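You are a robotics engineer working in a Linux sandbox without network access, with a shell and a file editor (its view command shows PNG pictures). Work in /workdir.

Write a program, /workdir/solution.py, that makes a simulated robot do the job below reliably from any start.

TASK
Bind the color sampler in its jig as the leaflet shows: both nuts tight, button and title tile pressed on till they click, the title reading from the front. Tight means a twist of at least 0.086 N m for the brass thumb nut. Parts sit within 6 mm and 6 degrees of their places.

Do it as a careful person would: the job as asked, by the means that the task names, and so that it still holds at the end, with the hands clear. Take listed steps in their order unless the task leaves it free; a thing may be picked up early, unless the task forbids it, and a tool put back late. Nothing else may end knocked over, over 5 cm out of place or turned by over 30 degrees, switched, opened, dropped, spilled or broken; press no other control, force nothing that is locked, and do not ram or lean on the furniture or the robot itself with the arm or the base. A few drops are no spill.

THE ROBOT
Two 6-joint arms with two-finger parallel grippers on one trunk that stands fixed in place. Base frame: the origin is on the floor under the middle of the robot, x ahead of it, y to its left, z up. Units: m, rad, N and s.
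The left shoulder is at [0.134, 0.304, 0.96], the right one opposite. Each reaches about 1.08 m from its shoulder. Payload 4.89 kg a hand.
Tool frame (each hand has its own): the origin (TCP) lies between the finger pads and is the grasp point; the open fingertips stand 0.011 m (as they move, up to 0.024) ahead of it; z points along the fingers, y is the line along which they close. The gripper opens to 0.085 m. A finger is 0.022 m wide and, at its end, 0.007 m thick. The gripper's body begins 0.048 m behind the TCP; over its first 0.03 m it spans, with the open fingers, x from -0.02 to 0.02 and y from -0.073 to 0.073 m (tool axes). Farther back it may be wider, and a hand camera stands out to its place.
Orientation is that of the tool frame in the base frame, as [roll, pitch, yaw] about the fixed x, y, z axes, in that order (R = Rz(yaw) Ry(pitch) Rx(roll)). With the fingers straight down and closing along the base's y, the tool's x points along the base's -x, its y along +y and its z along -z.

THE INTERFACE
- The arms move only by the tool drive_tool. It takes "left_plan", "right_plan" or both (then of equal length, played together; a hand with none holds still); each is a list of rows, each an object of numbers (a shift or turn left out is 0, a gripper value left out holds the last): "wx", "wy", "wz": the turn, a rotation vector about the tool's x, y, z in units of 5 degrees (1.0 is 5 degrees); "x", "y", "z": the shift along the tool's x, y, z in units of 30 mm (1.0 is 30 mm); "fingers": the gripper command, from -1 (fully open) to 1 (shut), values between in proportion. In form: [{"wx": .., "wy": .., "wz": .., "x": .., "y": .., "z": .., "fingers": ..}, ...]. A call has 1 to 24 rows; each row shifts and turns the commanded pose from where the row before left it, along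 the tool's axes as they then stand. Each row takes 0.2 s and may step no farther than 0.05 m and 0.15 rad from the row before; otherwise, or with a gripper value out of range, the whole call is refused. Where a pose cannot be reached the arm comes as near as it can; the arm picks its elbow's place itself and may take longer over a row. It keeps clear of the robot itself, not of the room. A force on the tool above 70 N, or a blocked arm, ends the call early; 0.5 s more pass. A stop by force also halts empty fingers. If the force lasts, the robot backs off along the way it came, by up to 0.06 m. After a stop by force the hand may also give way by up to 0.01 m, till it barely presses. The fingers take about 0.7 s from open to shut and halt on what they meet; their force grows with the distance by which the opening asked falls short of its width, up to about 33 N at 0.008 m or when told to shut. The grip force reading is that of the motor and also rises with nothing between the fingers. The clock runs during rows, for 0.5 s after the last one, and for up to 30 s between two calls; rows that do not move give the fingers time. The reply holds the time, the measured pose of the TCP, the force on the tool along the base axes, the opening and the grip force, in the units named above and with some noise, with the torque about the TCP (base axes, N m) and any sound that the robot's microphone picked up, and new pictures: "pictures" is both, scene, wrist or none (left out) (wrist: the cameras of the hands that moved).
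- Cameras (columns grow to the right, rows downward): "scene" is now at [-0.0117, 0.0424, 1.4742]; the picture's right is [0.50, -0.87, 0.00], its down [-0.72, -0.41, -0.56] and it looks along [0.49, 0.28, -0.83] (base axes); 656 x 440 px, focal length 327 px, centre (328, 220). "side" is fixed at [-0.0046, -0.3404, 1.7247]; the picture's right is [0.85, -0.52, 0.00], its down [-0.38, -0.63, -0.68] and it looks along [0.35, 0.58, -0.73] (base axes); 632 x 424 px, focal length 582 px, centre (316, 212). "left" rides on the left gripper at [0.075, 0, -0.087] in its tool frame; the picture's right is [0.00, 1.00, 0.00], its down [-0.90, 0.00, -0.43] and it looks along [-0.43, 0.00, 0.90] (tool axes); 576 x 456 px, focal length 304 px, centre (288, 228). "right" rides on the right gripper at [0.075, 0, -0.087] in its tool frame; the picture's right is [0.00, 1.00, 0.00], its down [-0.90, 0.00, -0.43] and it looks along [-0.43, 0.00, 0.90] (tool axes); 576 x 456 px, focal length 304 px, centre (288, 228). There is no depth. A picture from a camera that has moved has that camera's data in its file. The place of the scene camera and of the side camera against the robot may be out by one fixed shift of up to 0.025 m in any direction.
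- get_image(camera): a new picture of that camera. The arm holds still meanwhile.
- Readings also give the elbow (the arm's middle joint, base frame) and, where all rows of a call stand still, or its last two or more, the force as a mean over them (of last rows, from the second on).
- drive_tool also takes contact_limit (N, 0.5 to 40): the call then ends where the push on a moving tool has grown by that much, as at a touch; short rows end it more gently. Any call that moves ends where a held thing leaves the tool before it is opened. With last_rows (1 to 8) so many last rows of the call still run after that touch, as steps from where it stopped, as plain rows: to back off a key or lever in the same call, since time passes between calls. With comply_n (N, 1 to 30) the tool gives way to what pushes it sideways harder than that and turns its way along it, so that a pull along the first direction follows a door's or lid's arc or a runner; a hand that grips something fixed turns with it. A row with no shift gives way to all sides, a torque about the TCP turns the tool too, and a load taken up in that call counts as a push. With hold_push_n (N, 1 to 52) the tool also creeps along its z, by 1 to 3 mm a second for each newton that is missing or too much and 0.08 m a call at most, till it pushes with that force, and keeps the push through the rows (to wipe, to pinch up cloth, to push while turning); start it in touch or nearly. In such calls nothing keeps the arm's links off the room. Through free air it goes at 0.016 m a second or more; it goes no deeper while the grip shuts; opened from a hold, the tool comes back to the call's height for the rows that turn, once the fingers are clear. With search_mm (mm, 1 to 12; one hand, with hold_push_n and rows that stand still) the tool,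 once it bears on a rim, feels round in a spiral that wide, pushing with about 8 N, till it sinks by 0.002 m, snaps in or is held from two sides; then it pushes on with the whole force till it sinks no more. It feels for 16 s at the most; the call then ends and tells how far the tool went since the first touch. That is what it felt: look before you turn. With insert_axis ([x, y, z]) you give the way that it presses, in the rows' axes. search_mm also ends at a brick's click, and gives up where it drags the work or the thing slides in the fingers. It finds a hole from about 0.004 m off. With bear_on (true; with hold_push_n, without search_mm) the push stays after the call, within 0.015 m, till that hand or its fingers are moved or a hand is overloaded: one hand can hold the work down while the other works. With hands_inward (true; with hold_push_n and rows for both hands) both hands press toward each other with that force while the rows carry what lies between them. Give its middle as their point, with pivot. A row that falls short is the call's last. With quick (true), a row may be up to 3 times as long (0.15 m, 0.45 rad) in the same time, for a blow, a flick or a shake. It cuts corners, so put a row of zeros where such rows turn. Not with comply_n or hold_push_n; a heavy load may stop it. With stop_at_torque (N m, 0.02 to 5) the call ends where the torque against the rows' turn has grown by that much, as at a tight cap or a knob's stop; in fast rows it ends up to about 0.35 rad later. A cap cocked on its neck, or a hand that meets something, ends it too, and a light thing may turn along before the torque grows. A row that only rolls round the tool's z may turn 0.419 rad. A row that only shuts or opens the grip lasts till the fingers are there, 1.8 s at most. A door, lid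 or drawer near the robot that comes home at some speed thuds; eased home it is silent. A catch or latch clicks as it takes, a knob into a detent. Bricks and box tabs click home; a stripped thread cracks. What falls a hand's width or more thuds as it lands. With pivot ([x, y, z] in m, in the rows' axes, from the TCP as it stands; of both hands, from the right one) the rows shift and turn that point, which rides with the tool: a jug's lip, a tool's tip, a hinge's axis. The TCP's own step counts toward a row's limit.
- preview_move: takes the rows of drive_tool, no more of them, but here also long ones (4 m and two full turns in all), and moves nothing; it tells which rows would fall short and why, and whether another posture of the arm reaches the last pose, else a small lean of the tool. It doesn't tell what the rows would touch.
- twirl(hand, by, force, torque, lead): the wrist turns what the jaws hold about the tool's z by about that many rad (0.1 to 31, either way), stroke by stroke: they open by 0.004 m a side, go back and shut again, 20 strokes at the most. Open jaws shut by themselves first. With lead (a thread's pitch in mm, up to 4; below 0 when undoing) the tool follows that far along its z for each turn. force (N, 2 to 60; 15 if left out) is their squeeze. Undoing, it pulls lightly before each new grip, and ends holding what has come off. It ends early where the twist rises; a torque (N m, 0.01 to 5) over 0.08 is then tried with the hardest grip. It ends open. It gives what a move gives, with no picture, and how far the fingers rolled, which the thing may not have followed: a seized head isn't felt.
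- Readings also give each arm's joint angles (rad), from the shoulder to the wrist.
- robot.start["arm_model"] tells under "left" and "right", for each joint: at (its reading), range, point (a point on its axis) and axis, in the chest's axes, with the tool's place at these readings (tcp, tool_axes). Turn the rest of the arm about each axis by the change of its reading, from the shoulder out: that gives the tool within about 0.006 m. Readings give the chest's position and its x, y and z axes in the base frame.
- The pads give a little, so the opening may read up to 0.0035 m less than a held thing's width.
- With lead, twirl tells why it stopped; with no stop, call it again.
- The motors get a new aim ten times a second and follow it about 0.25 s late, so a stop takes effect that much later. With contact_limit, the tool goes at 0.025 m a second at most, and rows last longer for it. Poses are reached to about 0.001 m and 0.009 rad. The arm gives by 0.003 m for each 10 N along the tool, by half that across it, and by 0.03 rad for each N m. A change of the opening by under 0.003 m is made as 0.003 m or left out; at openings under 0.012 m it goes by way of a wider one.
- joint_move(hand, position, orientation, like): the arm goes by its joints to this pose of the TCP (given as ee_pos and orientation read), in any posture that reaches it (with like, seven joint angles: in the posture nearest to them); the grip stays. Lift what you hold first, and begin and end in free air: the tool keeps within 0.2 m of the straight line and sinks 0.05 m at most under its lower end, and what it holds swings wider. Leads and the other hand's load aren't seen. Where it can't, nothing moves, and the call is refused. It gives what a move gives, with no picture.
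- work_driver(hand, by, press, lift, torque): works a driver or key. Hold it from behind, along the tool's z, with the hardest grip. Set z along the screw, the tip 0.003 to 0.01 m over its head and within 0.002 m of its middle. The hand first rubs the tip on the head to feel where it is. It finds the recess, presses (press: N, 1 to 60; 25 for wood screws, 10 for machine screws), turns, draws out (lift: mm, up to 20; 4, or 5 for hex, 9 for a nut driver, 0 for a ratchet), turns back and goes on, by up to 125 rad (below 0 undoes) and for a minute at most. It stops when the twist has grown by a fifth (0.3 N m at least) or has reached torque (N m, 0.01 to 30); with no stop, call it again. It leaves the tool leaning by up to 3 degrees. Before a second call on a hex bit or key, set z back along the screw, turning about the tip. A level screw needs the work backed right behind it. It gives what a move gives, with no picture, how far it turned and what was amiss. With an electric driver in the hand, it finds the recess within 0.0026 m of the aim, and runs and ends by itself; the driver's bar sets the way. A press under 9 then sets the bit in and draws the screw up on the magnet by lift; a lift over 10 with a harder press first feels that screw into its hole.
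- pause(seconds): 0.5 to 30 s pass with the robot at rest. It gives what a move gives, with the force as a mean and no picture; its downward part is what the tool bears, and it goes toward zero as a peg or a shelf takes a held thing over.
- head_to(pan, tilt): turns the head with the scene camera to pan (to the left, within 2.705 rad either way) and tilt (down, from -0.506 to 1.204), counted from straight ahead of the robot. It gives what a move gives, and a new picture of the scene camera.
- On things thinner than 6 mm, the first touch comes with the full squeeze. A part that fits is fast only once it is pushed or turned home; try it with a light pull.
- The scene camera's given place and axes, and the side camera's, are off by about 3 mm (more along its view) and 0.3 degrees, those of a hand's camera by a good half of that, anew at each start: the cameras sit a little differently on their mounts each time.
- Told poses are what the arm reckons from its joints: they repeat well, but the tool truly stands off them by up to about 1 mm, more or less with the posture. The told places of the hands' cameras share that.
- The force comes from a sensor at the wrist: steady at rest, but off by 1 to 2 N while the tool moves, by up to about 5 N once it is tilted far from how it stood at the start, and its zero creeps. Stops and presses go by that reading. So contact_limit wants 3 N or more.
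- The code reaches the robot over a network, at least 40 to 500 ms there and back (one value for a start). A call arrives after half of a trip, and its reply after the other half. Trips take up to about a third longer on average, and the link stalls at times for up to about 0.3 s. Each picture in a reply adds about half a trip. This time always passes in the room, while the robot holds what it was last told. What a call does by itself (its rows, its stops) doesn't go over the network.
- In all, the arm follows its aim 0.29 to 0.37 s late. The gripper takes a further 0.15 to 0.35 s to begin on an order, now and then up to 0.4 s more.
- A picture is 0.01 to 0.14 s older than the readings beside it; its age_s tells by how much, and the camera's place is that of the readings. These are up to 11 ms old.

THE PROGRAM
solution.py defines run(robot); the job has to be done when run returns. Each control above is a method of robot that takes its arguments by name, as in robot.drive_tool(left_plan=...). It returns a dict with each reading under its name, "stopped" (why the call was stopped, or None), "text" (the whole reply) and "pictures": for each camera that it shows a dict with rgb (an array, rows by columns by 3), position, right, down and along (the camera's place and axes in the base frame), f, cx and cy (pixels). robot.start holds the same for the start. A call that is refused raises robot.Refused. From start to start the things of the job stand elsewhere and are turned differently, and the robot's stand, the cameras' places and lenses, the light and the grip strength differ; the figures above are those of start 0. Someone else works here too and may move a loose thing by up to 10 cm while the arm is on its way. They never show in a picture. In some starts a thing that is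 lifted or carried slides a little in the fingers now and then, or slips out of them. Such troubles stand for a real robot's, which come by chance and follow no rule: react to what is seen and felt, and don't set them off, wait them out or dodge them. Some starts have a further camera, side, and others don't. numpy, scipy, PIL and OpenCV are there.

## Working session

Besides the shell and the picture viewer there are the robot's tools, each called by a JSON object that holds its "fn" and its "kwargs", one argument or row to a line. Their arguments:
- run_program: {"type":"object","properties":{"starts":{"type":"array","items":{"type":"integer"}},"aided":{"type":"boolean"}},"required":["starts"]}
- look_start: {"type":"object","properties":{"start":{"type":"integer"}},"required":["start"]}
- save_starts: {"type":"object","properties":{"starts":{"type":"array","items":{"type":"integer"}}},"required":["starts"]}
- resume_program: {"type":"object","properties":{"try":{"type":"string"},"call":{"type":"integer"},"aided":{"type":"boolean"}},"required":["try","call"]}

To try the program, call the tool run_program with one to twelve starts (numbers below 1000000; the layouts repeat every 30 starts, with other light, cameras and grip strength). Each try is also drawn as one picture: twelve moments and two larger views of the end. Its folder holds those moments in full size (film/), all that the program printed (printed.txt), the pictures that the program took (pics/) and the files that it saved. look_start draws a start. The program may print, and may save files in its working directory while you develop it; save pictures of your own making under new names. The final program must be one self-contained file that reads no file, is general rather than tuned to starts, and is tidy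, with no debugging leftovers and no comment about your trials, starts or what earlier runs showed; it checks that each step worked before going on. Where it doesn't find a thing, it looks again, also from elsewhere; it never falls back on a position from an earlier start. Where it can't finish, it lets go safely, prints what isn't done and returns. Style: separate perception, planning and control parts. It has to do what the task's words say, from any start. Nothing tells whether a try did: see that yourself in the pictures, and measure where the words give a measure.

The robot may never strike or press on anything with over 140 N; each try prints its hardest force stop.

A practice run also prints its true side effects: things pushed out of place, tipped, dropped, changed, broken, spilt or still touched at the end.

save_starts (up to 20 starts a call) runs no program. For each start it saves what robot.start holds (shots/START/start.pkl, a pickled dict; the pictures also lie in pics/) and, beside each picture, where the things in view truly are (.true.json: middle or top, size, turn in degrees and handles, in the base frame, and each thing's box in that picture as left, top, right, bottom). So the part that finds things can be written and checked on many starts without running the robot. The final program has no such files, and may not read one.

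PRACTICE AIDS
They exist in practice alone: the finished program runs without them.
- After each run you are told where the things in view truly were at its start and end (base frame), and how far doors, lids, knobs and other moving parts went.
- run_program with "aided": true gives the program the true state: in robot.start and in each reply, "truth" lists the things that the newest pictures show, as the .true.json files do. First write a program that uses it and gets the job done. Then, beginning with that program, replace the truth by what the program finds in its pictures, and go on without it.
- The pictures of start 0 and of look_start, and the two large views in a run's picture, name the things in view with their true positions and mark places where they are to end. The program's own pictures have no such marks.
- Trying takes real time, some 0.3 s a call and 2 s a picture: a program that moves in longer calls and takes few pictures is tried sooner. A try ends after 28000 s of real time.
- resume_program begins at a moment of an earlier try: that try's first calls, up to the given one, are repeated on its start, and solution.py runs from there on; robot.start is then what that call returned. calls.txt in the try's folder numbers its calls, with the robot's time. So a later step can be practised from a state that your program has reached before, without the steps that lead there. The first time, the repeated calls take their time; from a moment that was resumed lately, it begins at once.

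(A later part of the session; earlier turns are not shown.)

```bash
cd /workdir && cat dev/src/0_head.py dev/src/1_model.py
```

```text
"""Binds the colour sampler in its jig with the left arm and its hand camera."""
from copy import copy
from dataclasses import dataclass
from functools import partial
from itertools import product

import cv2
import numpy as np
from scipy.ndimage import gaussian_filter1d
from scipy.spatial.transform import Rotation
import pickle  #DBG
np.set_printoptions(precision=4, suppress=True, linewidth=170)  #DBG
def dbg(*a):  #DBG
    with open('log.txt', 'a') as f: print(*a, file=f)  #DBG
def keep(tag, obj):  #DBG
    with open('keep.pkl', 'ab') as f: pickle.dump((tag, obj), f)  #DBG

MM = 0.001
UP = np.array([0.0, 0.0, 1.0])
FINGERS_DOWN = np.diag([1.0, -1.0, -1.0])


# ======================================================================== geometry

def turn(vector):
    return Rotation.from_rotvec(vector).as_matrix()


def wrap(angle):
    return (angle + np.pi) % (2 * np.pi) - np.pi


@dataclass
class Pose:
    """A frame: its origin p and its axes as the columns of R."""
    p: np.ndarray
    R: np.ndarray

    @staticmethod
    def level(p, heading):
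        return Pose(np.array(p, float), turn(UP * heading))

    def __matmul__(self, other):
        return Pose(self.p + self.R @ other.p, self.R @ other.R)

    def inverse(self):
        return Pose(-self.R.T @ self.p, self.R.T)

    def apply(self, points):
        return np.asarray(points, float) @ self.R.T + self.p

    def shifted(self, shift):
        return Pose(self.p + shift, self.R)

    def at_height(self, z):
        return Pose(np.array([self.p[0], self.p[1], z]), self.R)

    def nudged(self, change):
        """Shifted along and turned about its own axes by the six numbers of change."""
        return self @ Pose(np.asarray(change[:3], float), turn(change[3:6]))

    @property
    def heading(self):
        """The turn about the vertical that is left when the lean is taken out."""
        return self.split()[0]

    @property
    def lean(self):
        return float(np.linalg.norm(self.split()[1]))

    def split(self):
        """The heading, and the level rotation vector that leans the frame off the vertical."""
        axis = self.R[:, 2] * np.sign(self.R[2, 2])
        hinge = np.cross(UP, axis)
        size = np.linalg.norm(hinge)
        lean = hinge * (np.arctan2(size, axis[2]) / size if size > 1e-9 else 1.0)
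        ahead = turn(-lean) @ self.R[:, 0]
        return float(np.arctan2(ahead[1], ahead[0])), lean
    def __repr__(self): return f'<{(self.p*1e3).round(2)} h{np.degrees(self.heading):.2f} lean{np.degrees(self.split()[1][:2]).round(2)}>'  #DBG


def tool_pose(p, heading, lean=(0.0, 0.0, 0.0)):
    """Fingers down, with the camera's side of the hand towards the heading."""
    return Pose(np.array(p, float), turn(lean) @ turn(UP * heading) @ FINGERS_DOWN)


# ======================================================================== the kit, the room and the hand

TABLE_Z = 0.74
RACK_HEIGHT = 13.5 * MM
PLATE = 3 * MM
PLATE_LENGTH, PLATE_WIDTH, SPACER_LENGTH = 160 * MM, 58 * MM, 24 * MM
HOLE_ALONG, HOLE_ACROSS, HOLE_RADIUS = 68 * MM, 19 * MM, 3 * MM
JIG_HEIGHT, JIG_RIM = 12 * MM, 4 * MM
POST_HEIGHT = 44 * MM
STUD_ALONG, STUD_HEIGHT, TRIM_RISE = -58 * MM, 6 * MM, 1.5 * MM
THREAD_PITCH_MM, TIGHT_TORQUE = 1.0, 0.14

# The room round the jig: the bench's extent, and the space taken by the leaflet, which leans back.
BENCH_LOW, BENCH_HIGH = np.array([-0.22, -0.42]), np.array([0.19, 0.42])
LEAFLET_FOOT, LEAFLET_SLOPE, LEAFLET_HEIGHT, LEAFLET_SIDES = 0.106, 0.55, 0.27, (-0.255, 0.215)
WALL_SIDES = (-0.43, 0.45)
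LEAF_RACKS_FROM = 0.2

SHOULDER = np.array([0.134, 0.304])
NEAREST_LOOK_X = SHOULDER[0] + 0.175
WRIST_MARGIN = np.radians(8)
LEVEL_ENOUGH, MOST_PITCH = np.radians(3.5), np.radians(18)
FULL_OPENING, FINGER_WIDTH, GRIP_DEPTH = 85 * MM, 22 * MM, 4 * MM
CAMERA_ON_TOOL = Pose(np.array([75.0, 0.0, -86.3]) * MM, turn([0, -0.4445, 0]) @ turn(UP * np.pi / 2))


def tip_reach(opening):
    """How far the fingertips stand ahead of the TCP at this opening."""
    return np.interp(opening / MM, [0, 21, 32, 58, 68, 85], [25.0, 25.3, 24.4, 20.8, 17.9, 12.1]) * MM


def hand_hull(opening):
    """Points on the outside of the fingers, the gripper's body and the camera, in the tool's frame."""
    half, tip = opening / 2, tip_reach(opening)
    sections = [(FINGER_WIDTH / 2, half + 8 * MM, tip), (FINGER_WIDTH / 2, half + 12 * MM, tip - 20 * MM),
                (20 * MM, half + 32 * MM, tip - 40 * MM), (20 * MM, 73 * MM, -48 * MM), (45 * MM, 45 * MM, -100 * MM)]
    points = [(a * x, b * y, z) for x, y, z in sections for a in (-1, 0, 1) for b in (-1, 1)]
    return np.array(points + [(100 * MM, y, -75 * MM) for y in (-25 * MM, 25 * MM)])


@dataclass
class Outline:
    """Points on a part's edges, the outward normal there and how far a wall goes down from each."""
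    points: np.ndarray
    normals: np.ndarray
    walls: np.ndarray

    def __add__(self, other):
        return Outline(np.vstack([self.points, other.points]), np.vstack([self.normals, other.normals]),
                       np.concatenate([self.walls, other.walls]))

    def with_foot(self):
        """Adds the lower edges of the walls, which bound the part where a wall faces the camera."""
        return self + Outline(self.points - self.walls[:, None] * UP, self.normals, -self.walls)


def edge(start, end, wall, spacing=2 * MM):
    """A straight edge with the material on its left."""
    start, end = np.array(start, float), np.array(end, float)
    length = np.linalg.norm(end - start)
    count = int(length / spacing) if length > 3 * MM else 0
    along = np.linspace(1.5 * MM, length - 1.5 * MM, count)[:, None] / length
    normal = np.cross(end - start, UP) / length
    return Outline(start + along * (end - start), np.tile(normal, (count, 1)), np.full(count, wall))


def rectangle(length, width, wall, centre=(0, 0, 0), spacing=2 * MM):
    corners = [np.add(centre, (a * length / 2, b * width / 2, 0)) for a, b in ((1, -1), (1, 1), (-1, 1), (-1, -1))]
    edges = [edge(corners[i], corners[(i + 1) % 4], wall, spacing) for i in range(4)]
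    return sum(edges[1:], edges[0])


def circle(radius, wall, centre=(0, 0, 0), hole=False, count=20):
    angles = np.linspace(0, 2 * np.pi, count, endpoint=False)
    out = np.column_stack([np.cos(angles), np.sin(angles), np.zeros(count)])
    return Outline(np.array(centre) + radius * out, -out if hole else out, np.full(count, wall))


def holes(along):
    left, right = (circle(HOLE_RADIUS, PLATE, (along, side * HOLE_ACROSS, 0), hole=True) for side in (1, -1))
    return left + right


def leaf_outline():
    return rectangle(PLATE_LENGTH, PLATE_WIDTH, PLATE) + holes(HOLE_ALONG)


def cover_outline():
    frame = rectangle(51.3 * MM, 37.5 * MM, 0.0, (0, 0, 2 * MM), 3 * MM)
    return leaf_outline() + frame + circle(2.5 * MM, 4 * MM, (STUD_ALONG, 0, 4 * MM))


def tile_outline():
    body = rectangle(46 * MM, 32 * MM, 7.5 * MM, (0, 0, -0.5 * MM), 1.5 * MM).with_foot()
    border = rectangle(40.3 * MM, 26.3 * MM, 0.0, spacing=1.5 * MM)
    return body + border + rectangle(27.6 * MM, 1.8 * MM, 0.0, (0, 8.1 * MM, 0), 1.5 * MM)


def jig_outline():
    """The jig's frame lies in the middle of the back cover's top, with x towards the posts."""
    outline = rectangle(220 * MM, 100 * MM, JIG_HEIGHT - JIG_RIM, (0, 0, -JIG_RIM), 4 * MM)
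    x, y, gap = 80.5 * MM, 29.5 * MM, 21 * MM
    for s in (1, -1):
        outline += edge((s * x, s * y, 0), (s * x, -s * y, 0), 0.0, 2.5 * MM)
        outline += edge((-s * x, s * y, 0), (-s * gap, s * y, 0), 0.0, 2.5 * MM)
        outline += edge((s * gap, s * y, 0), (s * x, s * y, 0), 0.0, 2.5 * MM)
    return outline


@dataclass(eq=False)
class Kind:
    """A kind of part. Its frame lies in the middle of its top; the fingers close along its y."""
    name: str
    colour: str
    length: float
    width: float
    height: float
    outline: Outline
    hole_along: float = None
    round: bool = False

    @property
    def plate(self):
        return self.hole_along is not None

    @property
    def long(self):
        return self.length == PLATE_LENGTH

    def distance(self, x, y):
        """How far points of the part's frame lie outside its footprint."""
        if self.round:
            return np.hypot(x, y) - self.width / 2
        return np.maximum(np.abs(x) - self.length / 2, np.abs(y) - self.width / 2)

    def corners(self):
        return np.array([(a * self.length / 2, b * self.width / 2, z)
                         for a in (1, -1) for b in (1, -1) for z in (0, -self.height)])


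def leaf(name, colour, outline=leaf_outline()):
    return Kind(name, colour, PLATE_LENGTH, PLATE_WIDTH, PLATE, outline, HOLE_ALONG)


JIG = Kind('jig', 'wood', 220 * MM, 100 * MM, JIG_HEIGHT, jig_outline())
SPACER = Kind('spacer', 'cream', SPACER_LENGTH, PLATE_WIDTH, PLATE,
              rectangle(SPACER_LENGTH, PLATE_WIDTH, PLATE) + holes(0.0), 0.0)
COVER = leaf('front cover', 'black', cover_outline())
NUT = Kind('nut', 'gold', 14 * MM, 14 * MM, 11 * MM,
           circle(7 * MM, 11 * MM, count=40).with_foot() + circle(2.5 * MM, 0.0, hole=True), round=True)
BUTTON = Kind('button', 'teal', 22 * MM, 22 * MM, 8 * MM, circle(10.85 * MM, 8 * MM, count=48).with_foot(), round=True)
TILE = Kind('title tile', 'cream', 46 * MM, 32 * MM, 8 * MM, tile_outline())

# What the leaflet shows on the back cover, from the bottom up.
STACK = [leaf('blue leaf', 'blue'), SPACER, leaf('green leaf', 'green'), SPACER, leaf('yellow leaf', 'gold'), SPACER,
         leaf('orange leaf', 'orange'), SPACER, leaf('red leaf', 'red'), SPACER, COVER]

# Mean and spread of log(red / green), log(blue / green) and log(brightness), with the bench as the white balance.
BENCH_COLOUR = np.array([-0.19, 0.07, 4.54])
COLOURS = {
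    'table': ((-0.19, 0.07, 4.35), (0.05, 0.05, 0.40)),
    'shade': ((-0.31, -0.02, 4.05), (0.07, 0.07, 0.30)),
    'black': ((-0.13, -0.04, 3.65), (0.07, 0.05, 0.32)),
    'cream': ((-0.03, -0.14, 4.90), (0.05, 0.05, 0.35)),
    'wood': ((0.13, -0.34, 4.50), (0.05, 0.07, 0.50)),
    'gold': ((0.11, -0.88, 4.20), (0.07, 0.27, 0.50)),
    'orange': ((0.50, -0.85, 4.40), (0.12, 0.22, 0.40)),
    'red': ((0.80, -0.30, 3.80), (0.24, 0.18, 0.35)),
    'green': ((-0.57, -0.68, 4.30), (0.15, 0.18, 0.40)),
    'blue': ((-0.50, 0.50, 3.90), (0.12, 0.12, 0.35)),
    'teal': ((-1.18, 0.00, 4.30), (0.25, 0.08, 0.35)),
}
```

```bash
cd /workdir && cat dev/src/2_see.py dev/src/3_find.py
```

```text
# ======================================================================== perception: pictures and edges

class View:
    """One picture with its camera; mount is the correction to the camera's told place."""

    def __init__(self, picture, mount=np.zeros(6), opening=None):
        axes = np.column_stack([picture['right'], picture['down'], picture['along']])
        self.told = Pose(np.array(picture['position'], float), Rotation.from_matrix(axes).as_matrix())
        self.camera = self.told.nudged(mount)
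        self.tool = self.told @ CAMERA_ON_TOOL.inverse()
        self.rgb = np.asarray(picture['rgb'], np.float32)
        self.focal = picture['f']
        self.centre = np.array([picture['cx'], picture['cy']]) - 0.5
        self.shares = None
        self.clear = np.zeros(self.rgb.shape[:2], np.uint8)
        self.clear[3:-3, 3:-3] = 1
        if opening is not None:
            self._hide_gripper(opening)

    def _hide_gripper(self, opening):
        inner, tip = opening / 2 - 1.2 * MM, tip_reach(opening) + 1.5 * MM
        blocks = [[(x, y, z) for x in (-40 * MM, 14 * MM) for y in (-70 * MM, 70 * MM) for z in (-48 * MM, -60 * MM)]]
        for side in (1, -1):
            knuckle = tip - 40 * MM
            blocks.append([(x, side * y, z) for x in (-12 * MM, 12 * MM) for y in (inner, inner + 12 * MM)
                           for z in (tip, knuckle)])
            blocks.append([(x, side * y, z) for x in (-20 * MM, 20 * MM)
                           for y, z in ((inner + 1 * MM, knuckle), (inner + 32 * MM, knuckle + 4 * MM),
                                        (min(inner, 14 * MM), -50 * MM), (80 * MM, -50 * MM))])
        for corners in blocks:
            self.hide(self.tool.apply(corners))

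    def hide(self, corners):
        """Leaves what the body with these corners covers out of all searches and fits."""
        pixels = np.rint(np.clip(self.project(corners), -5000, 5000)).astype(np.int32)
        cv2.fillConvexPoly(self.clear, cv2.convexHull(pixels), 0)

    def showing(self, image):
        """The same camera with a grey image in place of its picture."""
        other = copy(self)
        other.rgb = np.dstack([image] * 3)
        return other

    def project(self, points, camera=None):
        camera = camera or self.camera
        local = (np.asarray(points) - camera.p) @ camera.R
        return local[..., :2] / np.maximum(local[..., 2:], 1e-3) * self.focal + self.centre

    def on_plane(self, pixels, z):
        slope = (np.asarray(pixels, float) - self.centre) / self.focal
        rays = np.concatenate([slope, np.ones_like(slope[..., :1])], -1) @ self.camera.R.T
        return self.camera.p + rays * (z - self.camera.p[2]) / rays[..., 2:]

    def sample(self, pixels):
        pixels = np.asarray(pixels, np.float32)
        return cv2.remap(self.rgb, pixels[..., 0], pixels[..., 1], cv2.INTER_LINEAR,
                         borderMode=cv2.BORDER_REPLICATE)

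    def shows(self, pixels):
        column, row = np.moveaxis(np.rint(pixels).astype(int), -1, 0)
        rows, columns = self.clear.shape
        return self.clear[np.clip(row, 0, rows - 1), np.clip(column, 0, columns - 1)] > 0


@dataclass
class EdgeMatch:
    """The outline points that a view should show, and the picture's edge found near each."""
    points: np.ndarray
    found: np.ndarray
    across: np.ndarray
    weight: np.ndarray

    def misses(self, view, pose, camera=None):
        return ((view.project(pose.apply(self.points), camera) - self.found) * self.across).sum(1)


def match_edges(view, outline, pose, reach):
    """Looks for the sharpest change of colour within reach pixels across each outline point."""
    points, normals = pose.apply(outline.points), outline.normals @ pose.R.T
    pixels = view.project(points)
    along = view.project(points + 1e-4 * np.cross(pose.R[:, 2], normals)) - pixels
    along /= np.linalg.norm(along, axis=1, keepdims=True) + 1e-12
    across = np.column_stack([along[:, 1], -along[:, 0]])
    across *= np.sign(((view.project(points + 1e-4 * normals) - pixels) * across).sum(1))[:, None]
    wall = ((view.project(points - outline.walls[:, None] * pose.R[:, 2]) - pixels) * across).sum(1)
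    use = view.shows(pixels) & (wall < 0.7)
    if use.sum() < 4:
        return EdgeMatch(np.zeros((0, 3)), np.zeros((0, 2)), np.zeros((0, 2)), np.zeros(0))
    pixels, along, across = pixels[use], along[use], across[use]
    offsets = np.arange(-reach - 3, reach + 3.01, 0.25)
    line = pixels[:, None] + offsets[None, :, None] * across[:, None]
    profile = sum(view.sample(line + k * along[:, None]) for k in (-1, 0, 1)) / 3
    slope = np.linalg.norm(gaussian_filter1d(profile, 2.8, axis=1, order=1), axis=2)[:, 11:-11] * 4
    offsets = offsets[11:-11]
    peaks = (slope[:, 1:-1] >= slope[:, :-2]) & (slope[:, 1:-1] >= slope[:, 2:])
    nearness = np.exp(-0.5 * (offsets[1:-1] / reach) ** 2)
    best = np.argmax(slope[:, 1:-1] * peaks * nearness, axis=1) + 1
    each = np.arange(len(best))
    before, peak, after = slope[each, best - 1], slope[each, best], slope[each, best + 1]
    offset = offsets[best] + 0.125 * np.clip((after - before) / (2 * peak - before - after + 1e-6), -1, 1)
    weight = np.clip((peak - 1.5) / 4, 0, 1) * peaks[each, best - 1]
    return EdgeMatch(outline.points[use], pixels + offset[:, None] * across, across, weight)


@dataclass
class Fit:
    """A fitted pose, the share of the expected edge points that agree with it, and their number."""
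    pose: Pose
    support: float
    count: int


def robust_solve(residuals, x, reach):
    """Least squares in which points far from their edge count little and x is drawn towards zero."""
    size = len(x)
    for _ in range(4):
        misses, weight = residuals(x)
        scale = np.sqrt(weight / (1 + (misses / (0.25 * reach)) ** 2))
        slopes = np.column_stack([(residuals(x + 0.01 * step)[0] - misses) / 0.01 for step in np.eye(size)])
        matrix = np.vstack([slopes * scale[:, None], np.eye(size)])
        x = x - np.linalg.lstsq(matrix, np.concatenate([misses * scale, x]), rcond=None)[0]
    return x


def edge_support(views, matches, pose):
    """The share of edge points that agree, with the worst view counted twice, and their number."""
    good = [(np.abs(m.misses(v, pose)) < 0.7) & (m.weight > 0.1) for v, m in zip(views, matches)]
    shares = [points.mean() for points in good if len(points) >= 15] or [0.0]
    return float(np.mean(shares + [min(shares)])), sum(map(len, good))


def fit_outline(views, outline, guess, freedom, reaches=(6, 3, 2, 1.5)):
    """Fits a part's pose to the pictures; freedom tells how far each of its six numbers may stray."""
    freedom = np.asarray(freedom, float)
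    total = np.zeros(6)
    for reach in reaches:
        matches = [match_edges(view, outline, guess.nudged(total * freedom), reach) for view in views]
        weight = np.concatenate([m.weight for m in matches])

        def residuals(x):
            pose = guess.nudged(x * freedom)
            return np.concatenate([m.misses(v, pose) for v, m in zip(views, matches)]), weight

        total = robust_solve(residuals, total, reach)
    pose = guess.nudged(total * freedom)
    return Fit(pose, *edge_support(views, matches, pose))


def calibrate(views, jig):
    """Fits the jig's place and the camera's seat on the hand together; the jig's height is given."""
    freedom = np.array([1 * MM] * 3 + [0.0007] * 3 + [20 * MM, 20 * MM, 0.1])
    outline, total = jig_outline(), np.zeros(9)

    def unpack(x):
        x = x * freedom
        return x[:6], jig.nudged([x[6], x[7], 0, 0, 0, x[8]])

    for reach in (8, 5, 3, 2, 1.5):
        matches = [match_edges(view, outline, unpack(total)[1], reach) for view in views]
        weight = np.concatenate([m.weight for m in matches])

        def residuals(x):
            mount, pose = unpack(x)
            return np.concatenate([m.misses(v, pose, v.told.nudged(mount)) for v, m in zip(views, matches)]), weight

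        total = robust_solve(residuals, total, reach)
        for view in views:
            view.camera = view.told.nudged(unpack(total)[0])
    mount, pose = unpack(total)
    return mount, Fit(pose, *edge_support(views, matches, pose))



# ======================================================================== perception: finding parts by colour and shape

def grid(low, high, cell, z):
    x, y = np.meshgrid(np.arange(low[0], high[0], cell), np.arange(low[1], high[1], cell), indexing='ij')
    return np.dstack([x, y, np.full_like(x, z)])


def chart(view, image, points):
    """The image's values at a grid of points, and which of these points the view shows."""
    pixels = view.project(points).astype(np.float32)
    return cv2.remap(image, pixels[..., 0], pixels[..., 1], cv2.INTER_LINEAR), view.shows(pixels)


def colour_features(view):
    logs = np.log(cv2.GaussianBlur(view.rgb, (0, 0), 0.8) + 6)
    return np.dstack([logs[..., 0] - logs[..., 1], logs[..., 2] - logs[..., 1], logs.mean(2)])


class Palette:
    """Tells the kit's colours apart in one camera, whose cast it takes from a view of the bench."""

    def __init__(self, view, low, high):
        features, shown = chart(view, colour_features(view), grid(low, high, 3 * MM, TABLE_Z))
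        self.cast = np.median(features[shown], axis=0) - BENCH_COLOUR

    def share(self, view, *colours):
        """How likely each pixel is to be of one of these colours."""
        if view.shares is None:
            features = colour_features(view) - self.cast
            odds = {name: (1 + (((features - mean) / spread) ** 2).sum(2) / 8) ** -5.5 / np.prod(spread)
                    for name, (mean, spread) in COLOURS.items()}
            total = sum(odds.values())
            view.shares = {name: (value / total).astype(np.float32) for name, value in odds.items()}
        return sum(view.shares[colour] for colour in colours)


def stencils(kind, heading, cell):
    """The weights of the cells that have the part's colour, and of those that lack it."""
    half = int(np.hypot(kind.length, kind.width) / 2 / cell) + 5
    x, y = np.mgrid[-half:half + 1, -half:half + 1] * cell
    c, s = np.cos(heading), np.sin(heading)
    x, y = c * x + s * y, c * y - s * x
    distance = kind.distance(x, y)
    inside, outside = distance < -0.5 * cell, (distance > 1.5 * cell) & (distance < 4.5 * cell)
    if kind is JIG:
        inside &= COVER.distance(x, y) > 0
        outside |= COVER.distance(x, y) < -cell
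    if kind is NUT:
        inside &= np.hypot(x, y) > 3 * MM
    return [(cells / cells.sum()).astype(np.float32) for cells in (inside, outside)]


@dataclass
class Sighting:
    """Where a view seems to show a part; the heading holds for either end."""
    pose: Pose
    score: float


def search(view, palette, kind, low, high, z, least=0.25):
    """The places between the corners low and high where the view shows the part's colour in its shape."""
    cell = float(np.clip(min(kind.length, kind.width) / 18, 1 * MM, 3 * MM))
    margin = max(kind.length, kind.width) / 2 + 5 * cell
    points = grid(np.asarray(low[:2]) - margin, np.asarray(high[:2]) + margin, cell, z)
    share, shown = chart(view, palette.share(view, kind.colour), points)
    layers = np.dstack([share * shown, shown]).astype(np.float32)
    headings = [np.pi / 2] if kind.round else np.arange(0, np.pi, np.pi / 30)
    scores = []
    for heading in headings:
        inside, outside = (cv2.filter2D(layers, -1, weights, borderType=cv2.BORDER_CONSTANT)
                           for weights in stencils(kind, heading, cell))
        contrast = inside[..., 0] / (inside[..., 1] + 1e-3) - 1.5 * outside[..., 0] / (outside[..., 1] + 1e-3)
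        scores.append(contrast * np.clip(2 * np.minimum(inside[..., 1], outside[..., 1] + 0.1) - 0.6, 0, 1))
    scores = np.array(scores)
    best = scores.max(0)
    span = int(min(kind.length, kind.width) / cell) + 4 | 1
    within = np.all((points[..., :2] >= low[:2]) & (points[..., :2] <= high[:2]), axis=2)
    peaks = np.argwhere(within & (best >= least) & (best == cv2.dilate(best, np.ones((span, span)))))
    found = [Sighting(Pose.level(points[i, j], headings[scores[:, i, j].argmax()]), float(best[i, j]))
             for i, j in peaks]
    return sorted(found, key=lambda sighting: -sighting.score)


def resting_guesses(view, kind, seen, table_z):
    """The ways in which a part that seems to be at this pose may lie: flat at several heights or leaning."""
    ways = [(lift * MM, 0.0, 0.0) for lift in (0, 7, 13.5, 21, 29, 37, 46, 56)]
    if kind.plate:
        ways += [(PLATE_WIDTH / 2 * np.sin(roll), side * roll, 0.0) for roll in (0.22, 0.45, 0.8) for side in (1, -1)]
    if kind.long:
        ways += [(lift * MM, 0.0, side * pitch) for lift, pitch in ((9, 0.1), (17, 0.2), (25, 0.3), (38, 0.2))
                 for side in (1, -1)]
    for lift, roll, pitch in ways:
        place = view.on_plane(view.project(seen.p), table_z + lift + kind.height)
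        yield Pose.level(place, seen.heading).nudged([0, 0, 0, roll, pitch, 0])


def end_for_end(pose):
    return pose.nudged([0, 0, 0, 0, 0, np.pi])


def best_fit(views, kind, guesses, freedom, reaches):
    """The best of the fits that start from these guesses."""
    freedom = np.array(freedom) * [1, 1, 1, 1, 1, not kind.round]
    best = None
    for guess in guesses:
        fit = fit_outline(views, kind.outline, guess, freedom, reaches)
        if best is None or fit.support > best.support + 0.02:
            best = fit
    return best


def colour_match(view, palette, kind, pose):
    """The share of the part's top, were it at this pose, that has its colour."""
    top = grid((-kind.length / 2, -kind.width / 2), (kind.length / 2, kind.width / 2), 1 * MM, 0.0)
    share, shown = chart(view, palette.share(view, kind.colour), pose.apply(top))
    use = shown & (kind.distance(top[..., 0], top[..., 1]) < -1 * MM)
    return float(share[use].mean()) if use.any() else 0.0


def clutter(view, palette, points):
    """How likely it is for each point of a grid that the view shows something other than the bare bench there."""
    free, shown = chart(view, palette.share(view, 'table', 'shade', 'black'), points)
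    return np.where(shown, np.clip(1 - 2 * free, 0, 1), 0.1)


def mark_strength(view, kind, part):
    """How much redder the tile is at its underline, or the cover at its stud, than at the opposite place."""
    if kind is TILE:
        mark = grid((-12 * MM, 7.5 * MM), (12 * MM, 9 * MM), 0.5 * MM, 0.0)
    else:
        mark = grid((STUD_ALONG - 2 * MM, -2 * MM), (STUD_ALONG + 2 * MM, 2 * MM), 0.5 * MM, 4 * MM)
    redness = colour_features(view)[..., 0]
    here, opposite = (chart(view, redness, pose.apply(mark))[0].mean() for pose in (part, end_for_end(part)))
    return here - opposite


def post_evidence(views, palette, jig):
    """The share of brass where the posts would stand, were the jig at this pose."""
    points = jig.apply([[(HOLE_ALONG, side * HOLE_ACROSS, z) for z in np.linspace(0.25, 0.95, 15) * POST_HEIGHT]
                        for side in (1, -1)])
    return float(np.mean([chart(view, palette.share(view, NUT.colour), points)[0] for view in views]))


def sidesteps(pose):
    """Starts for fits among close, parallel edges."""
    steps = (0.0, 1.5 * MM, -1.5 * MM)
    return [pose.nudged([x, y, 0, 0, 0, 0]) for x in steps for y in steps]


def silhouette_pose(views, palette, kind, guess):
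    """Fits the outline to where the part's colour ends, which finds its height and lean from far off."""
    masks = [view.showing(60 * palette.share(view, kind.colour)) for view in views]
    freedom = [10 * MM, 10 * MM, 20 * MM, 0.3 * kind.plate, 0.1 * kind.long, 0.1 * (not kind.round)]
    return fit_outline(masks, kind.outline, guess, freedom, (24, 16, 16, 10, 6, 4)).pose


def measure_plate(views, kind, guesses):
    freedom = [8 * MM, 8 * MM, 5 * MM, 0.1, 0.1, 0.15]
    fit = best_fit(views, kind, guesses, freedom, (7, 5, 3, 2, 1.5))
    ends = (fit.pose, end_for_end(fit.pose)) if kind.long else (fit.pose,)
    if kind is COVER:
        fits = [best_fit(views, kind, [end], freedom, (5, 3, 2, 1.5)) for end in ends]
        return max(fits, key=lambda end: end.support + 0.3 * mark_strength(views[0], kind, end.pose))
    return best_fit(views, kind, ends, freedom, (5, 3, 2, 1.5))


def measure_small(views, kind, guesses, table_z):
    freedom = [3 * MM, 3 * MM, 1.5 * MM, 0.0, 0.0, 0.15]
    reaches = (3, 2, 1.5) if kind.round else (6, 3, 2, 1.5)
    fit = best_fit(views, kind, [start for pose in guesses for start in sidesteps(pose)], freedom, reaches)
    if abs(fit.pose.p[2] - kind.height - table_z) < 4 * MM:
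        freedom[2] = 0.0
        fit = best_fit(views, kind, [fit.pose.at_height(table_z + kind.height)], freedom, (3, 2, 1.5))
    if kind is TILE:
        ends = [best_fit(views, kind, sidesteps(pose), freedom, (2, 1.5, 1.5))
                for pose in (fit.pose, end_for_end(fit.pose))]
        return max(ends, key=lambda end: mark_strength(views[0], kind, end.pose))
    return fit


def measure(views, palette, kind, seen, table_z):
    """Fits a sighted part to close pictures, trying each way in which it may lie; a poor fit is the next start."""
    fits = []
    while len(fits) < 3 and all(fit.support < 0.7 for fit in fits):
        resting = list(resting_guesses(views[0], kind, seen, table_z))
        guesses = [silhouette_pose(views, palette, kind, pose) for pose in [seen] + resting[::3]] + resting
        fits.append(measure_plate(views, kind, guesses) if kind.plate else measure_small(views, kind, guesses, table_z))
        seen = fits[-1].pose
    return max(fits, key=lambda fit: fit.support)


def measure_held(view, kind, held):
    """Fits a part in the fingers near its last known pose in the tool's frame, else farther off."""
    guess = view.tool @ held
    if kind.long:
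        # Seen at this slant the far end is easily mistaken for the swatch's edge.
        view.hide(guess.apply(kind.corners() * [0.2, 1.2, 1] - [PLATE_LENGTH / 2, 0, 0]))
    near = sidesteps(guess) if kind is TILE else [guess]
    rise, pitch = (2 * MM, 0.03) if kind.long else (0.3 * MM, 0.01)
    fit = best_fit([view], kind, near, [3 * MM, 3 * MM, rise, 0.005, pitch, 0.05], (4, 3, 2, 1.5))
    if kind.plate and fit.support < 0.75:
        far = [(view.tool @ held.shifted(np.array([x, 0, z]) * MM)).nudged([0, 0, 0, 0, pitch, 0])
               for x in (0, 4, -4, 8, -8) for z in (0, 3) for pitch in (0, 0.15, -0.15)]
        other = best_fit([view], kind, far, [3 * MM, 3 * MM, 2 * MM, 0.03, 0.1, 0.05], (6, 3, 2, 1.5))
        fit = other if other.support > fit.support + 0.1 else fit
    if not kind.plate and (fit.support < 0.55 or np.linalg.norm(fit.pose.p - guess.p) > 1.2 * MM):
        # One view cannot tell a small part's slide across the fingers from the likelier one along them.
        slid = [view.tool @ held.shifted(UP * z * MM) for z in (2, 4, 6, -2, -4)]
        other = best_fit([view], kind, slid, [0.1 * MM, 3 * MM, 2 * MM, 0.005, 0.01, 0.05], (4, 3, 2, 1.5))
        fit = other if other.support > fit.support - 0.1 else fit
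    return Fit(view.tool.inverse() @ fit.pose, fit.support, fit.count)


def recognised(views, palette, kind, fit, slack=0.0):
    """Tells whether a fit stands for a real part of this kind; slack lowers the support that it needs."""
    if fit.support + slack < (0.64 if kind.plate and kind is not COVER else 0.55) or fit.count < 20:
        return False
    if colour_match(views[0], palette, kind, fit.pose) < 0.35:
        return False
    return kind is not TILE or mark_strength(views[0], kind, fit.pose) > 0.1
```

```bash
cd /workdir && cat dev/src/4_plan.py dev/src/5_hand.py
```

```text
# ======================================================================== planning

def bearing(place):
    dx, dy = place[:2] - SHOULDER
    return np.arctan2(dy, dx)


def wound(pose):
    """The pose's heading, counted so that no turn between two such headings meets the wrist's stop."""
    return bearing(pose.p) + (pose.heading - bearing(pose.p)) % (2 * np.pi)


def wrist_room(pose):
    """How far the pose's heading is from the one at which the wrist meets its stop."""
    return abs(wrap(pose.heading - bearing(pose.p)))


def within_wrist(pose):
    """The pose, turned about the vertical as little as keeps the wrist off its stop."""
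    lack = max(0.0, WRIST_MARGIN - wrist_room(pose)) * np.sign(wrap(pose.heading - bearing(pose.p)))
    return Pose(pose.p, turn(UP * lack) @ pose.R)


def survey_pose(x, y):
    """High over the bench, with the camera on the robot's side and tipped to look ahead."""
    return tool_pose([x, y, TABLE_Z + 0.26], np.pi, (0.0, -0.2, 0.0))


def roll_of(part):
    """The angle by which the part rises along its y."""
    return float(np.arcsin(part.R[2, 1]))


def leans(part):
    """Tells whether the part lies too far on its side to be carried to the jig as it is."""
    return abs(roll_of(part)) > 0.12


def finger_ground(near, far):
    """Points under both fingers, between these distances from the tool's axis."""
    ground = grid((-12.5 * MM, near), (12.6 * MM, far), 1 * MM, 0.0)
    return np.vstack([ground, ground * [1, -1, 1]])


def set_down_pose(held, place):
    """The tool's pose that has a held plate at this place, pitched to level it as far as that is safe."""
    pitch = np.clip(np.arctan2(held.R[0, 2], -held.R[2, 2]), -MOST_PITCH, MOST_PITCH)
    tool = within_wrist(tool_pose(place.p, place.heading + held.heading)).nudged([0, 0, 0, 0, pitch, 0])
    return tool.shifted(place.p - tool.apply(held.p))


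@dataclass
class Grip:
    """The tool's pose for taking a part, the part's width between the fingers and their opening on the way down.

    A part can be fitted from a plain grip; any other only serves to lay it down better."""
    pose: Pose
    width: float
    opening: float
    plain: bool = True


class Bench:
    """The measured jig, the stack on it, and the places and ways that follow from them."""

    def __init__(self, jig):
        self.jig = jig
        self.layers = 0
        self.table_z = jig.p[2] - JIG_HEIGHT
        self.racked_z = self.table_z + RACK_HEIGHT + PLATE
        self.travel_z = self.table_z + 97 * MM
        self.low, self.high = jig.p[:2] + BENCH_LOW, jig.p[:2] + BENCH_HIGH

    def seat(self, kind, level):
        return self.jig.nudged([HOLE_ALONG - kind.hole_along, 0, (level + 1) * PLATE, 0, 0, 0])

    def post_tip(self, side):
        return self.jig.apply([HOLE_ALONG, side * HOLE_ACROSS, POST_HEIGHT])

    def post_corners(self, side, radius):
        return self.post_tip(side) + [(x, y, z) for x in (-radius, radius) for y in (-radius, radius)
                                      for z in (2 * MM, -12 * MM)]

    def leaflet_corners(self):
        return [(self.jig.p[0] + LEAFLET_FOOT + 10 * MM + LEAFLET_SLOPE * z, self.jig.p[1] + y, self.table_z + z)
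                for y in LEAFLET_SIDES for z in (0.0, LEAFLET_HEIGHT)]

    def surveys(self, round_):
        """Places from which the whole bench is seen; they differ from one round to the next."""
        x, y = self.jig.p[:2]
        if round_ % 2 == 0:
            return [survey_pose(x - 0.07, y + side) for side in (0.0, -0.26, 0.26)]
        return [survey_pose(x - 0.11, y + side) for side in (0.32, 0.13, -0.13, -0.32)]

    def racked(self, part):
        """Tells whether a plate lies level at the height of the racks, away from the jig."""
        return (part.lean < LEVEL_ENOUGH and abs(part.p[2] - self.racked_z) < 2.5 * MM
                and self.floor(part.p) == self.table_z)

    def threaded(self, kind, part):
        """Tells whether both holes of a plate are on the posts."""
        holes_ = part.apply([(kind.hole_along, side * HOLE_ACROSS, 0) for side in (1, -1)])
        return all(np.linalg.norm((holes_ - self.post_tip(side))[:, :2], axis=1).min() < 2.5 * MM for side in (1, -1))

    def floor(self, points):
        """The height of the table, the jig, the stack or the posts under the points."""
        along, across, _ = np.moveaxis(self.jig.inverse().apply(points), -1, 0)
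        posts = (abs(along - HOLE_ALONG) < 8 * MM) & (abs(across) < HOLE_ACROSS + 5 * MM)
        zones = [posts, COVER.distance(along, across) < 1.5 * MM, JIG.distance(along, across) < 1 * MM]
        heights = self.jig.p[2] + np.array([POST_HEIGHT, (self.layers + 1) * PLATE, -JIG_RIM])
        return np.select(zones, heights, self.table_z)

    def room(self, points):
        """How far the points keep from the leaflet and the walls."""
        x, y, z = (points - [*self.jig.p[:2], self.table_z]).T
        leaflet = np.max([LEAFLET_FOOT + LEAFLET_SLOPE * z - x, LEAFLET_SIDES[0] - y, y - LEAFLET_SIDES[1]], axis=0)
        return float(min(leaflet.min(), (y - WALL_SIDES[0]).min(), (WALL_SIDES[1] - y).min()))

    def clearance(self, pose, opening):
        """How far the hand keeps from the leaflet, the walls and the finished stack."""
        points = pose.apply(hand_hull(opening))
        along, across, up = self.jig.inverse().apply(points).T
        return min(self.room(points), float(np.maximum(COVER.distance(along, across), up - POST_HEIGHT).min()))

    def look_pose(self, part, along=0.0, across=0.0):
        """Over a point of the part, or as near to that as leaves the hand room."""
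        x, y, _ = Pose.level(part.p, part.heading).apply([along, across, 0])
        pose = within_wrist(tool_pose([max(x, NEAREST_LOOK_X), y, self.travel_z], part.heading))
        for _ in range(20):
            if self.clearance(pose, FULL_OPENING) > 8 * MM:
                break
            inward = (self.jig.p - [0.15, 0, 0] - pose.p) * [1, 1, 0]
            pose = within_wrist(pose.shifted(inward / np.linalg.norm(inward) * 8 * MM))
        return pose

    def look_poses(self, kind, part):
        """Two views that together give the depth: one from straight over the part or its holes, one from aside."""
        if kind.long:
            aside = np.sign(part.R[:2, 1] @ (self.jig.p - [0.05, 0, 0] - part.p)[:2])
            return [self.look_pose(part), self.look_pose(part, across=aside * 40 * MM)]
        return [self.look_pose(part, along=-60 * MM), self.look_pose(part)]

    def route(self, start, goal):
        """Up, across along a lane well short of the leaflet, and down."""
        lane = self.jig.p[0] + 50 * MM
        first, last = (pose.at_height(max(pose.p[2], self.travel_z)) for pose in (start, goal))
        way = [first]
        if np.linalg.norm((first.p - last.p)[:2]) > 70 * MM or abs(wound(first) - wound(last)) > 0.5:
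            way += [within_wrist(pose.shifted([lane - pose.p[0], 0, 0])) for pose in (first, last) if pose.p[0] > lane]
        return way + [last, goal]

    def trail(self, kind, last, origin):
        """The places where a part may have fallen that was missed at last, on its way from origin."""
        back = (origin.p - last.p) * [1, 1, 0]
        length = np.linalg.norm(back) + 1e-9
        points = [last.p + back * min(way / length, 1.0) for way in (10 * MM, 60 * MM)]
        return [Pose.level(p, last.heading).at_height(self.floor(p) + kind.height + 5 * MM) for p in points]

    def slide(self, part):
        """Where to press on a steeply leaning plate, with which heading, and where it is to be drawn.

        At a leaf rack it is tipped by its overhang and drawn onto the rack, elsewhere off what it leans on."""
        roll = roll_of(part)
        side = np.sign(roll)
        uphill = Pose.level(np.zeros(3), part.heading).apply([0, side, 0])
        level = Pose.level(part.p, part.heading)
        if abs(part.p[1] - self.jig.p[1]) < LEAF_RACKS_FROM:
            press = Pose.level(part.apply([0, -side * 8 * MM, 0]), part.heading + np.pi / 2)
            return press, level.shifted(-uphill * 25 * MM).at_height(self.table_z + PLATE)
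        overhang = max(0.0, PLATE_WIDTH - RACK_HEIGHT / np.sin(abs(roll)))
        pivot = part.apply([0, side * (PLATE_WIDTH / 2 - overhang), -PLATE])
        press = Pose.level(pivot + uphill * overhang / 2 + UP * PLATE, part.heading)
        return press, level.shifted(uphill * (PLATE_WIDTH / 2 - overhang + 26 * MM)).at_height(self.racked_z)


class GripPlanner:
    """Chooses the grip on one part. clutter tells how taken points look; misses are tool poses that failed."""

    def __init__(self, bench, kind, part, clutter_at, misses):
        self.bench, self.kind, self.part, self.clutter_at, self.misses = bench, kind, part, clutter_at, misses

    def hindrance(self, grip):
        """A cost for the wrist's stop and for being like a grip that has failed."""
        alike = sum(np.linalg.norm((miss.p - grip.pose.p)[:2]) < 6 * MM
                    and abs(np.sin(miss.heading - grip.pose.heading)) < 0.4 for miss in self.misses)
        return 6 * alike + 100 * (wrist_room(grip.pose) < WRIST_MARGIN - 0.01)

    def obstacles(self, ground):
        """The share of the ground under the fingertips on which something stands in their way."""
        floor, z = self.bench.floor(ground), ground[..., 2]
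        loose = self.clutter_at(ground + UP * (self.bench.table_z + 4 * MM - z)[..., None]) * (z < self.bench.racked_z)
        return float(np.where(floor > self.bench.table_z, floor > z + GRIP_DEPTH + PLATE, loose).mean())

    def across(self, hold, width, plain):
        """The grip across the y of a frame on the plate, and its cost. The tool follows the plate's lean only so far."""
        bench, roll, pitch = self.bench, roll_of(hold), -np.arcsin(hold.R[2, 0])
        frame = hold.nudged([0, 0, 0, np.clip(roll, -0.1, 0.1) - roll, np.clip(pitch, -MOST_PITCH, MOST_PITCH) - pitch, 0])
        section = [(0, y, z) for y in (-width / 2, width / 2) for z in (0, -PLATE)]
        _, across, up = (frame.inverse() @ hold).apply(section).T
        width = np.ptp(across)
        opening = width + (8 if (hold.apply(section)[:, 2] < bench.table_z + 5 * MM).any() else 12) * MM
        tips = frame @ Pose(np.array([0.0, (across.min() + across.max()) / 2, up.min() - GRIP_DEPTH]), FINGERS_DOWN)
        swept = tips.apply(finger_ground(width / 2, opening / 2 + 7 * MM))
        lack = (bench.floor(swept) - swept[..., 2]).max()
        tips = tips.shifted(UP * max(0.0, lack - 2.5 * MM))
        pose = within_wrist(tips.nudged([0, 0, -tip_reach(width), 0, 0, 0]))
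        hull = pose.apply(hand_hull(opening))
        grip = Grip(pose, width, opening, plain and not leans(hold))
        return (12 * self.obstacles(tips.apply(finger_ground(width / 2 + 2.5 * MM, opening / 2 + 9 * MM)))
                + max(0.0, lack - 4.5 * MM) / (1.5 * MM) + 10 * abs(roll) + 2 * (not plain) + self.hindrance(grip)
                + max(0.0, (bench.floor(hull) - hull[:, 2]).max() - 3 * MM, 3 * MM - bench.room(hull)) / MM), grip

    def plain_grip(self):
        return self.across(self.part, PLATE_WIDTH, True)[1]

    def plate_grip(self):
        """The plain grip across the middle where it has room, else one along a leaf or across a spacer's short side."""
        if self.bench.racked(self.part) and not self.misses:
            return self.plain_grip()
        options = [self.across(self.part, PLATE_WIDTH, True)]
        if self.kind.long:
            holds = [((x, 0, 0, 0, 0, 0), PLATE_WIDTH) for x in np.array([17, -17, 34, -34, 51, -51, 68, -68]) * MM]
        else:
            holds = [((0, y, 0, 0, 0, side * np.pi / 2), SPACER_LENGTH)
                     for y in np.array([0, 10, -10, 20, -20]) * MM for side in (1, -1)]
        for change, width in holds:
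            cost, grip = self.across(self.part.nudged(change), width, False)
            options.append((cost + np.linalg.norm(change[:2]) / (50 * MM), grip))
        dbg('GRIP', [(round(float(c), 1), (self.part.inverse() @ g.pose).p[:2].round(3), round(g.width, 3)) for c, g in [options[0]] + sorted(options, key=lambda option: option[0])[:2]])  #DBG
        return min(options, key=lambda option: option[0])[1]

    def small_grip(self, pitch):
        """The grip whose fingers come down on the freest ground.

        The tool is pitched so that the wrist stands farther out, which lets the arm reach close to the body."""
        bench, kind, part = self.bench, self.kind, self.part
        if kind.round:
            headings = bench.jig.heading + np.arange(24) * np.pi / 12
        else:
            headings = part.heading + np.array([0, np.pi])
        tips_z = part.p[2] - kind.height + max(3 * MM, 1.2 * MM + FINGER_WIDTH / 2 * np.sin(pitch))
        shifts = np.array([0, 0.5, -0.5, 1, -1]) * min(0.4 * kind.length, 8 * MM)
        options = []
        for heading, shift, play in product(headings, shifts, (12 * MM, 6 * MM)):
            outward, opening = np.cos(heading - bearing(part.p)), kind.width + play
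            tips = tool_pose(part.p, heading).at_height(tips_z).nudged([shift, 0, 0, 0, 0, 0])
            pose = tips.nudged([0, 0, 0, 0, -np.copysign(pitch, outward), 0])
            grip = Grip(pose.nudged([0, 0, -tip_reach(kind.width), 0, 0, 0]), kind.width, opening)
            ground = tips.apply(finger_ground(kind.width / 2 + 3 * MM, opening / 2 + 11 * MM))
            cost = (60 * self.obstacles(ground) + abs(shift) / (5 * MM) + (12 * MM - play) / (5 * MM)
                    + 0.2 * abs(wrap(heading - bench.jig.heading)) + 40 * pitch * (1 - abs(outward))
                    + max(0.0, 5 * MM - bench.clearance(grip.pose, opening)) / MM + self.hindrance(grip))
            options.append((cost, grip))
        dbg('grips', [(round(c, 2), g.pose, g.opening) for c, g in sorted(options, key=lambda option: option[0])[:3]])  #DBG
        return min(options, key=lambda option: option[0])[1]


# ======================================================================== control: the arm

class Hand:
    """The left arm, its gripper and its camera. Poses are in the frame of the camera's told places."""

    def __init__(self, robot):
        self.robot = robot
        self.mount = np.zeros(6)
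        self.fingers = -1.0
        self.offset = View(robot.start['pictures']['left']).tool.p - np.array(robot.start['left_ee_pos'])
        self.aim = None
        self.clicked = False
        self._note(robot.start)

    def _note(self, reply):
        """Takes in a reply. The next move starts from the measured place and the commanded attitude."""
        self.stopped = reply['stopped'] or ''
        self.pose = Pose(np.array(reply['left_ee_pos']) + self.offset,
                         Rotation.from_euler('xyz', reply['left_orientation']).as_matrix())
        self.opening = reply['left_gripper_width']
        heard = [line for line in reply['text'].splitlines() if 'heard' in line]
        self.clicked |= any('snap' in line or 'click' in line for line in heard)
        follows = self.aim is not None and Rotation.from_matrix(self.pose.R @ self.aim.R.T).magnitude() < 0.02
        self.aim = Pose(self.pose.p, self.aim.R if follows else self.pose.R)
        self.t = reply['t']  #DBG
        dbg(f"    t{reply['t']:.1f}", self.pose, 'F', reply['left_force'], reply['left_ft_torque'], 'w', self.opening, reply['left_finger_force'], (reply['stopped'] or '')[:200].replace('the force on the tool changed by as much as was asked; the commanded pose now lies on the row\'s line, as far along as the tool got', 'touch'), *[l for l in reply['text'].splitlines() if not l.startswith(('left_','right_','t:','chest','head','truth','left joints','stopped'))])  #DBG

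    def _call(self, control, **arguments):
        try:
            self._note(control(**arguments))
        except self.robot.Refused as refusal:
            self.stopped, self.aim = f'refused: {refusal}', self.pose
            dbg('REFUSED', refusal)  #DBG

    def _row(self, start, end):
        step = start.inverse() @ end
        x, y, z = step.p / (30 * MM)
        wx, wy, wz = Rotation.from_matrix(step.R).as_rotvec() / np.radians(5)
        row = dict(x=x, y=y, z=z, wx=wx, wy=wy, wz=wz, fingers=self.fingers)
        return {key: float(value) for key, value in row.items()}

    @staticmethod
    def _between(start, end, step):
        h0, h1, lean0, lean1 = wound(start), wound(end), start.split()[1], end.split()[1]
        swing = abs(h1 - h0) + np.linalg.norm(lean1 - lean0)
        count = int(np.ceil(max(np.linalg.norm(end.p - start.p) / step, swing / 0.14) - 1e-6))
        return [tool_pose(start.p + (end.p - start.p) * t, h0 + (h1 - h0) * t, lean0 + (lean1 - lean0) * t)
                for t in np.linspace(0, 1, count + 1)[1:]]

    def _drive(self, poses, **options):
        """Sends the poses as rows; tells whether all of them were played."""
        last = self.aim
        for first in range(0, len(poses), 24):
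            batch = poses[first:first + 24]
            rows = [self._row(a, b) for a, b in zip([last] + batch, batch)]
            last = self.aim = batch[-1]
            dbg(f'  drive n{len(rows)}', last, options or '')  #DBG
            self._call(self.robot.drive_tool, left_plan=rows, **options)
            if self.stopped:
                return False
        return True

    def reaches(self, goal):
        """Asks, without moving, whether the arm can get there."""
        poses = self._between(self.aim, goal, 40 * MM)[::-3][::-1]
        rows = [self._row(a, b) for a, b in zip([self.aim] + poses, poses)]
        dbg('  preview', goal, self.robot.preview_move(left_plan=rows)['text'][:150])  #DBG
        return 'fall short' not in self.robot.preview_move(left_plan=rows)['text']

    def move(self, *goals, step=40 * MM, **options):
        """Goes through the goals in straight lines and comes to rest; tells whether it got to the last."""
        for _ in range(3):
            poses, start = [], self.aim
            for goal in goals:
                poses += self._between(start, goal, step)
                start = goal
            if not self._drive(poses + [start] * 3, **options):
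                return False
            if np.linalg.norm(self.pose.p - start.p) < 2.5 * MM:
                return True
            goals = goals[-1:]
        return False

    def sink(self, depth, limit, step=1.5 * MM):
        """Goes straight down until a touch of limit newtons; tells whether the way was free."""
        poses = self._between(self.aim, self.aim.shifted(-UP * max(depth, 0.0)), step)
        return self._drive(poses, contact_limit=limit)

    def settle(self, point, target, tolerance=0.3 * MM):
        """Brings a point of the tool's frame over the target, always from one side, as the joints stick."""
        for gain in (1.0, 0.6, 0.5, 0.5, 0.5):
            miss = (target - self.pose.apply(point)) * [1, 1, 0]
            dbg('   miss', miss * 1e3)  #DBG
            if np.linalg.norm(miss) < tolerance:
                return
            goal = self.aim.shifted(miss * gain)
            if not self._drive([goal.shifted(np.array([2.5, 2.5, 0]) * MM)] * 3 + [goal] * 4):
                return

    def circle(self, radius, push):
        """Circles twice about where it stands while it pushes down."""
        radii = radius * np.minimum(1.0, np.minimum(np.arange(1, 23) / 4, np.arange(21, -1, -1) / 2))
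        angles = np.arange(22) * np.pi / 4.5
        shifts = radii[:, None] * np.column_stack([np.cos(angles), np.sin(angles), np.zeros(22)])
        self._drive([self.aim.shifted(shift) for shift in shifts], hold_push_n=push)

    def drag(self, shift, push):
        self._drive(self._between(self.aim, self.aim.shifted(shift), 2.5 * MM), hold_push_n=push)

    def push(self, force):
        self._drive([self.aim] * 8, hold_push_n=force)

    def set_opening(self, opening):
        fingers = float(np.clip(1 - 2 * opening / FULL_OPENING, -1, 1))
        if fingers != self.fingers:
            self.fingers = fingers
            self._drive([self.aim] * 5)

    def twirl(self, torque):
        """Turns a nut on for a while; tells whether the twist rose to the torque."""
        dbg('  twirl')  #DBG
        self._call(self.robot.twirl, hand='left', by=31, lead=THREAD_PITCH_MM, torque=torque)
        self.fingers = float(1 - 2 * self.opening / FULL_OPENING)
        return 'rose to the torque' in self.stopped

    def look(self, holding=False):
        reply = self.robot.get_image(camera='left')
        keep('view', (reply['pictures']['left'], self.pose.p, self.pose.R, self.opening, self.mount, reply.get('truth')))  #DBG
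        self.shots = getattr(self, 'shots', -1) + 1; dbg('  view', self.shots)  #DBG
        return View(reply['pictures']['left'], self.mount, self.opening + (6 * MM if holding else 0.0))
```

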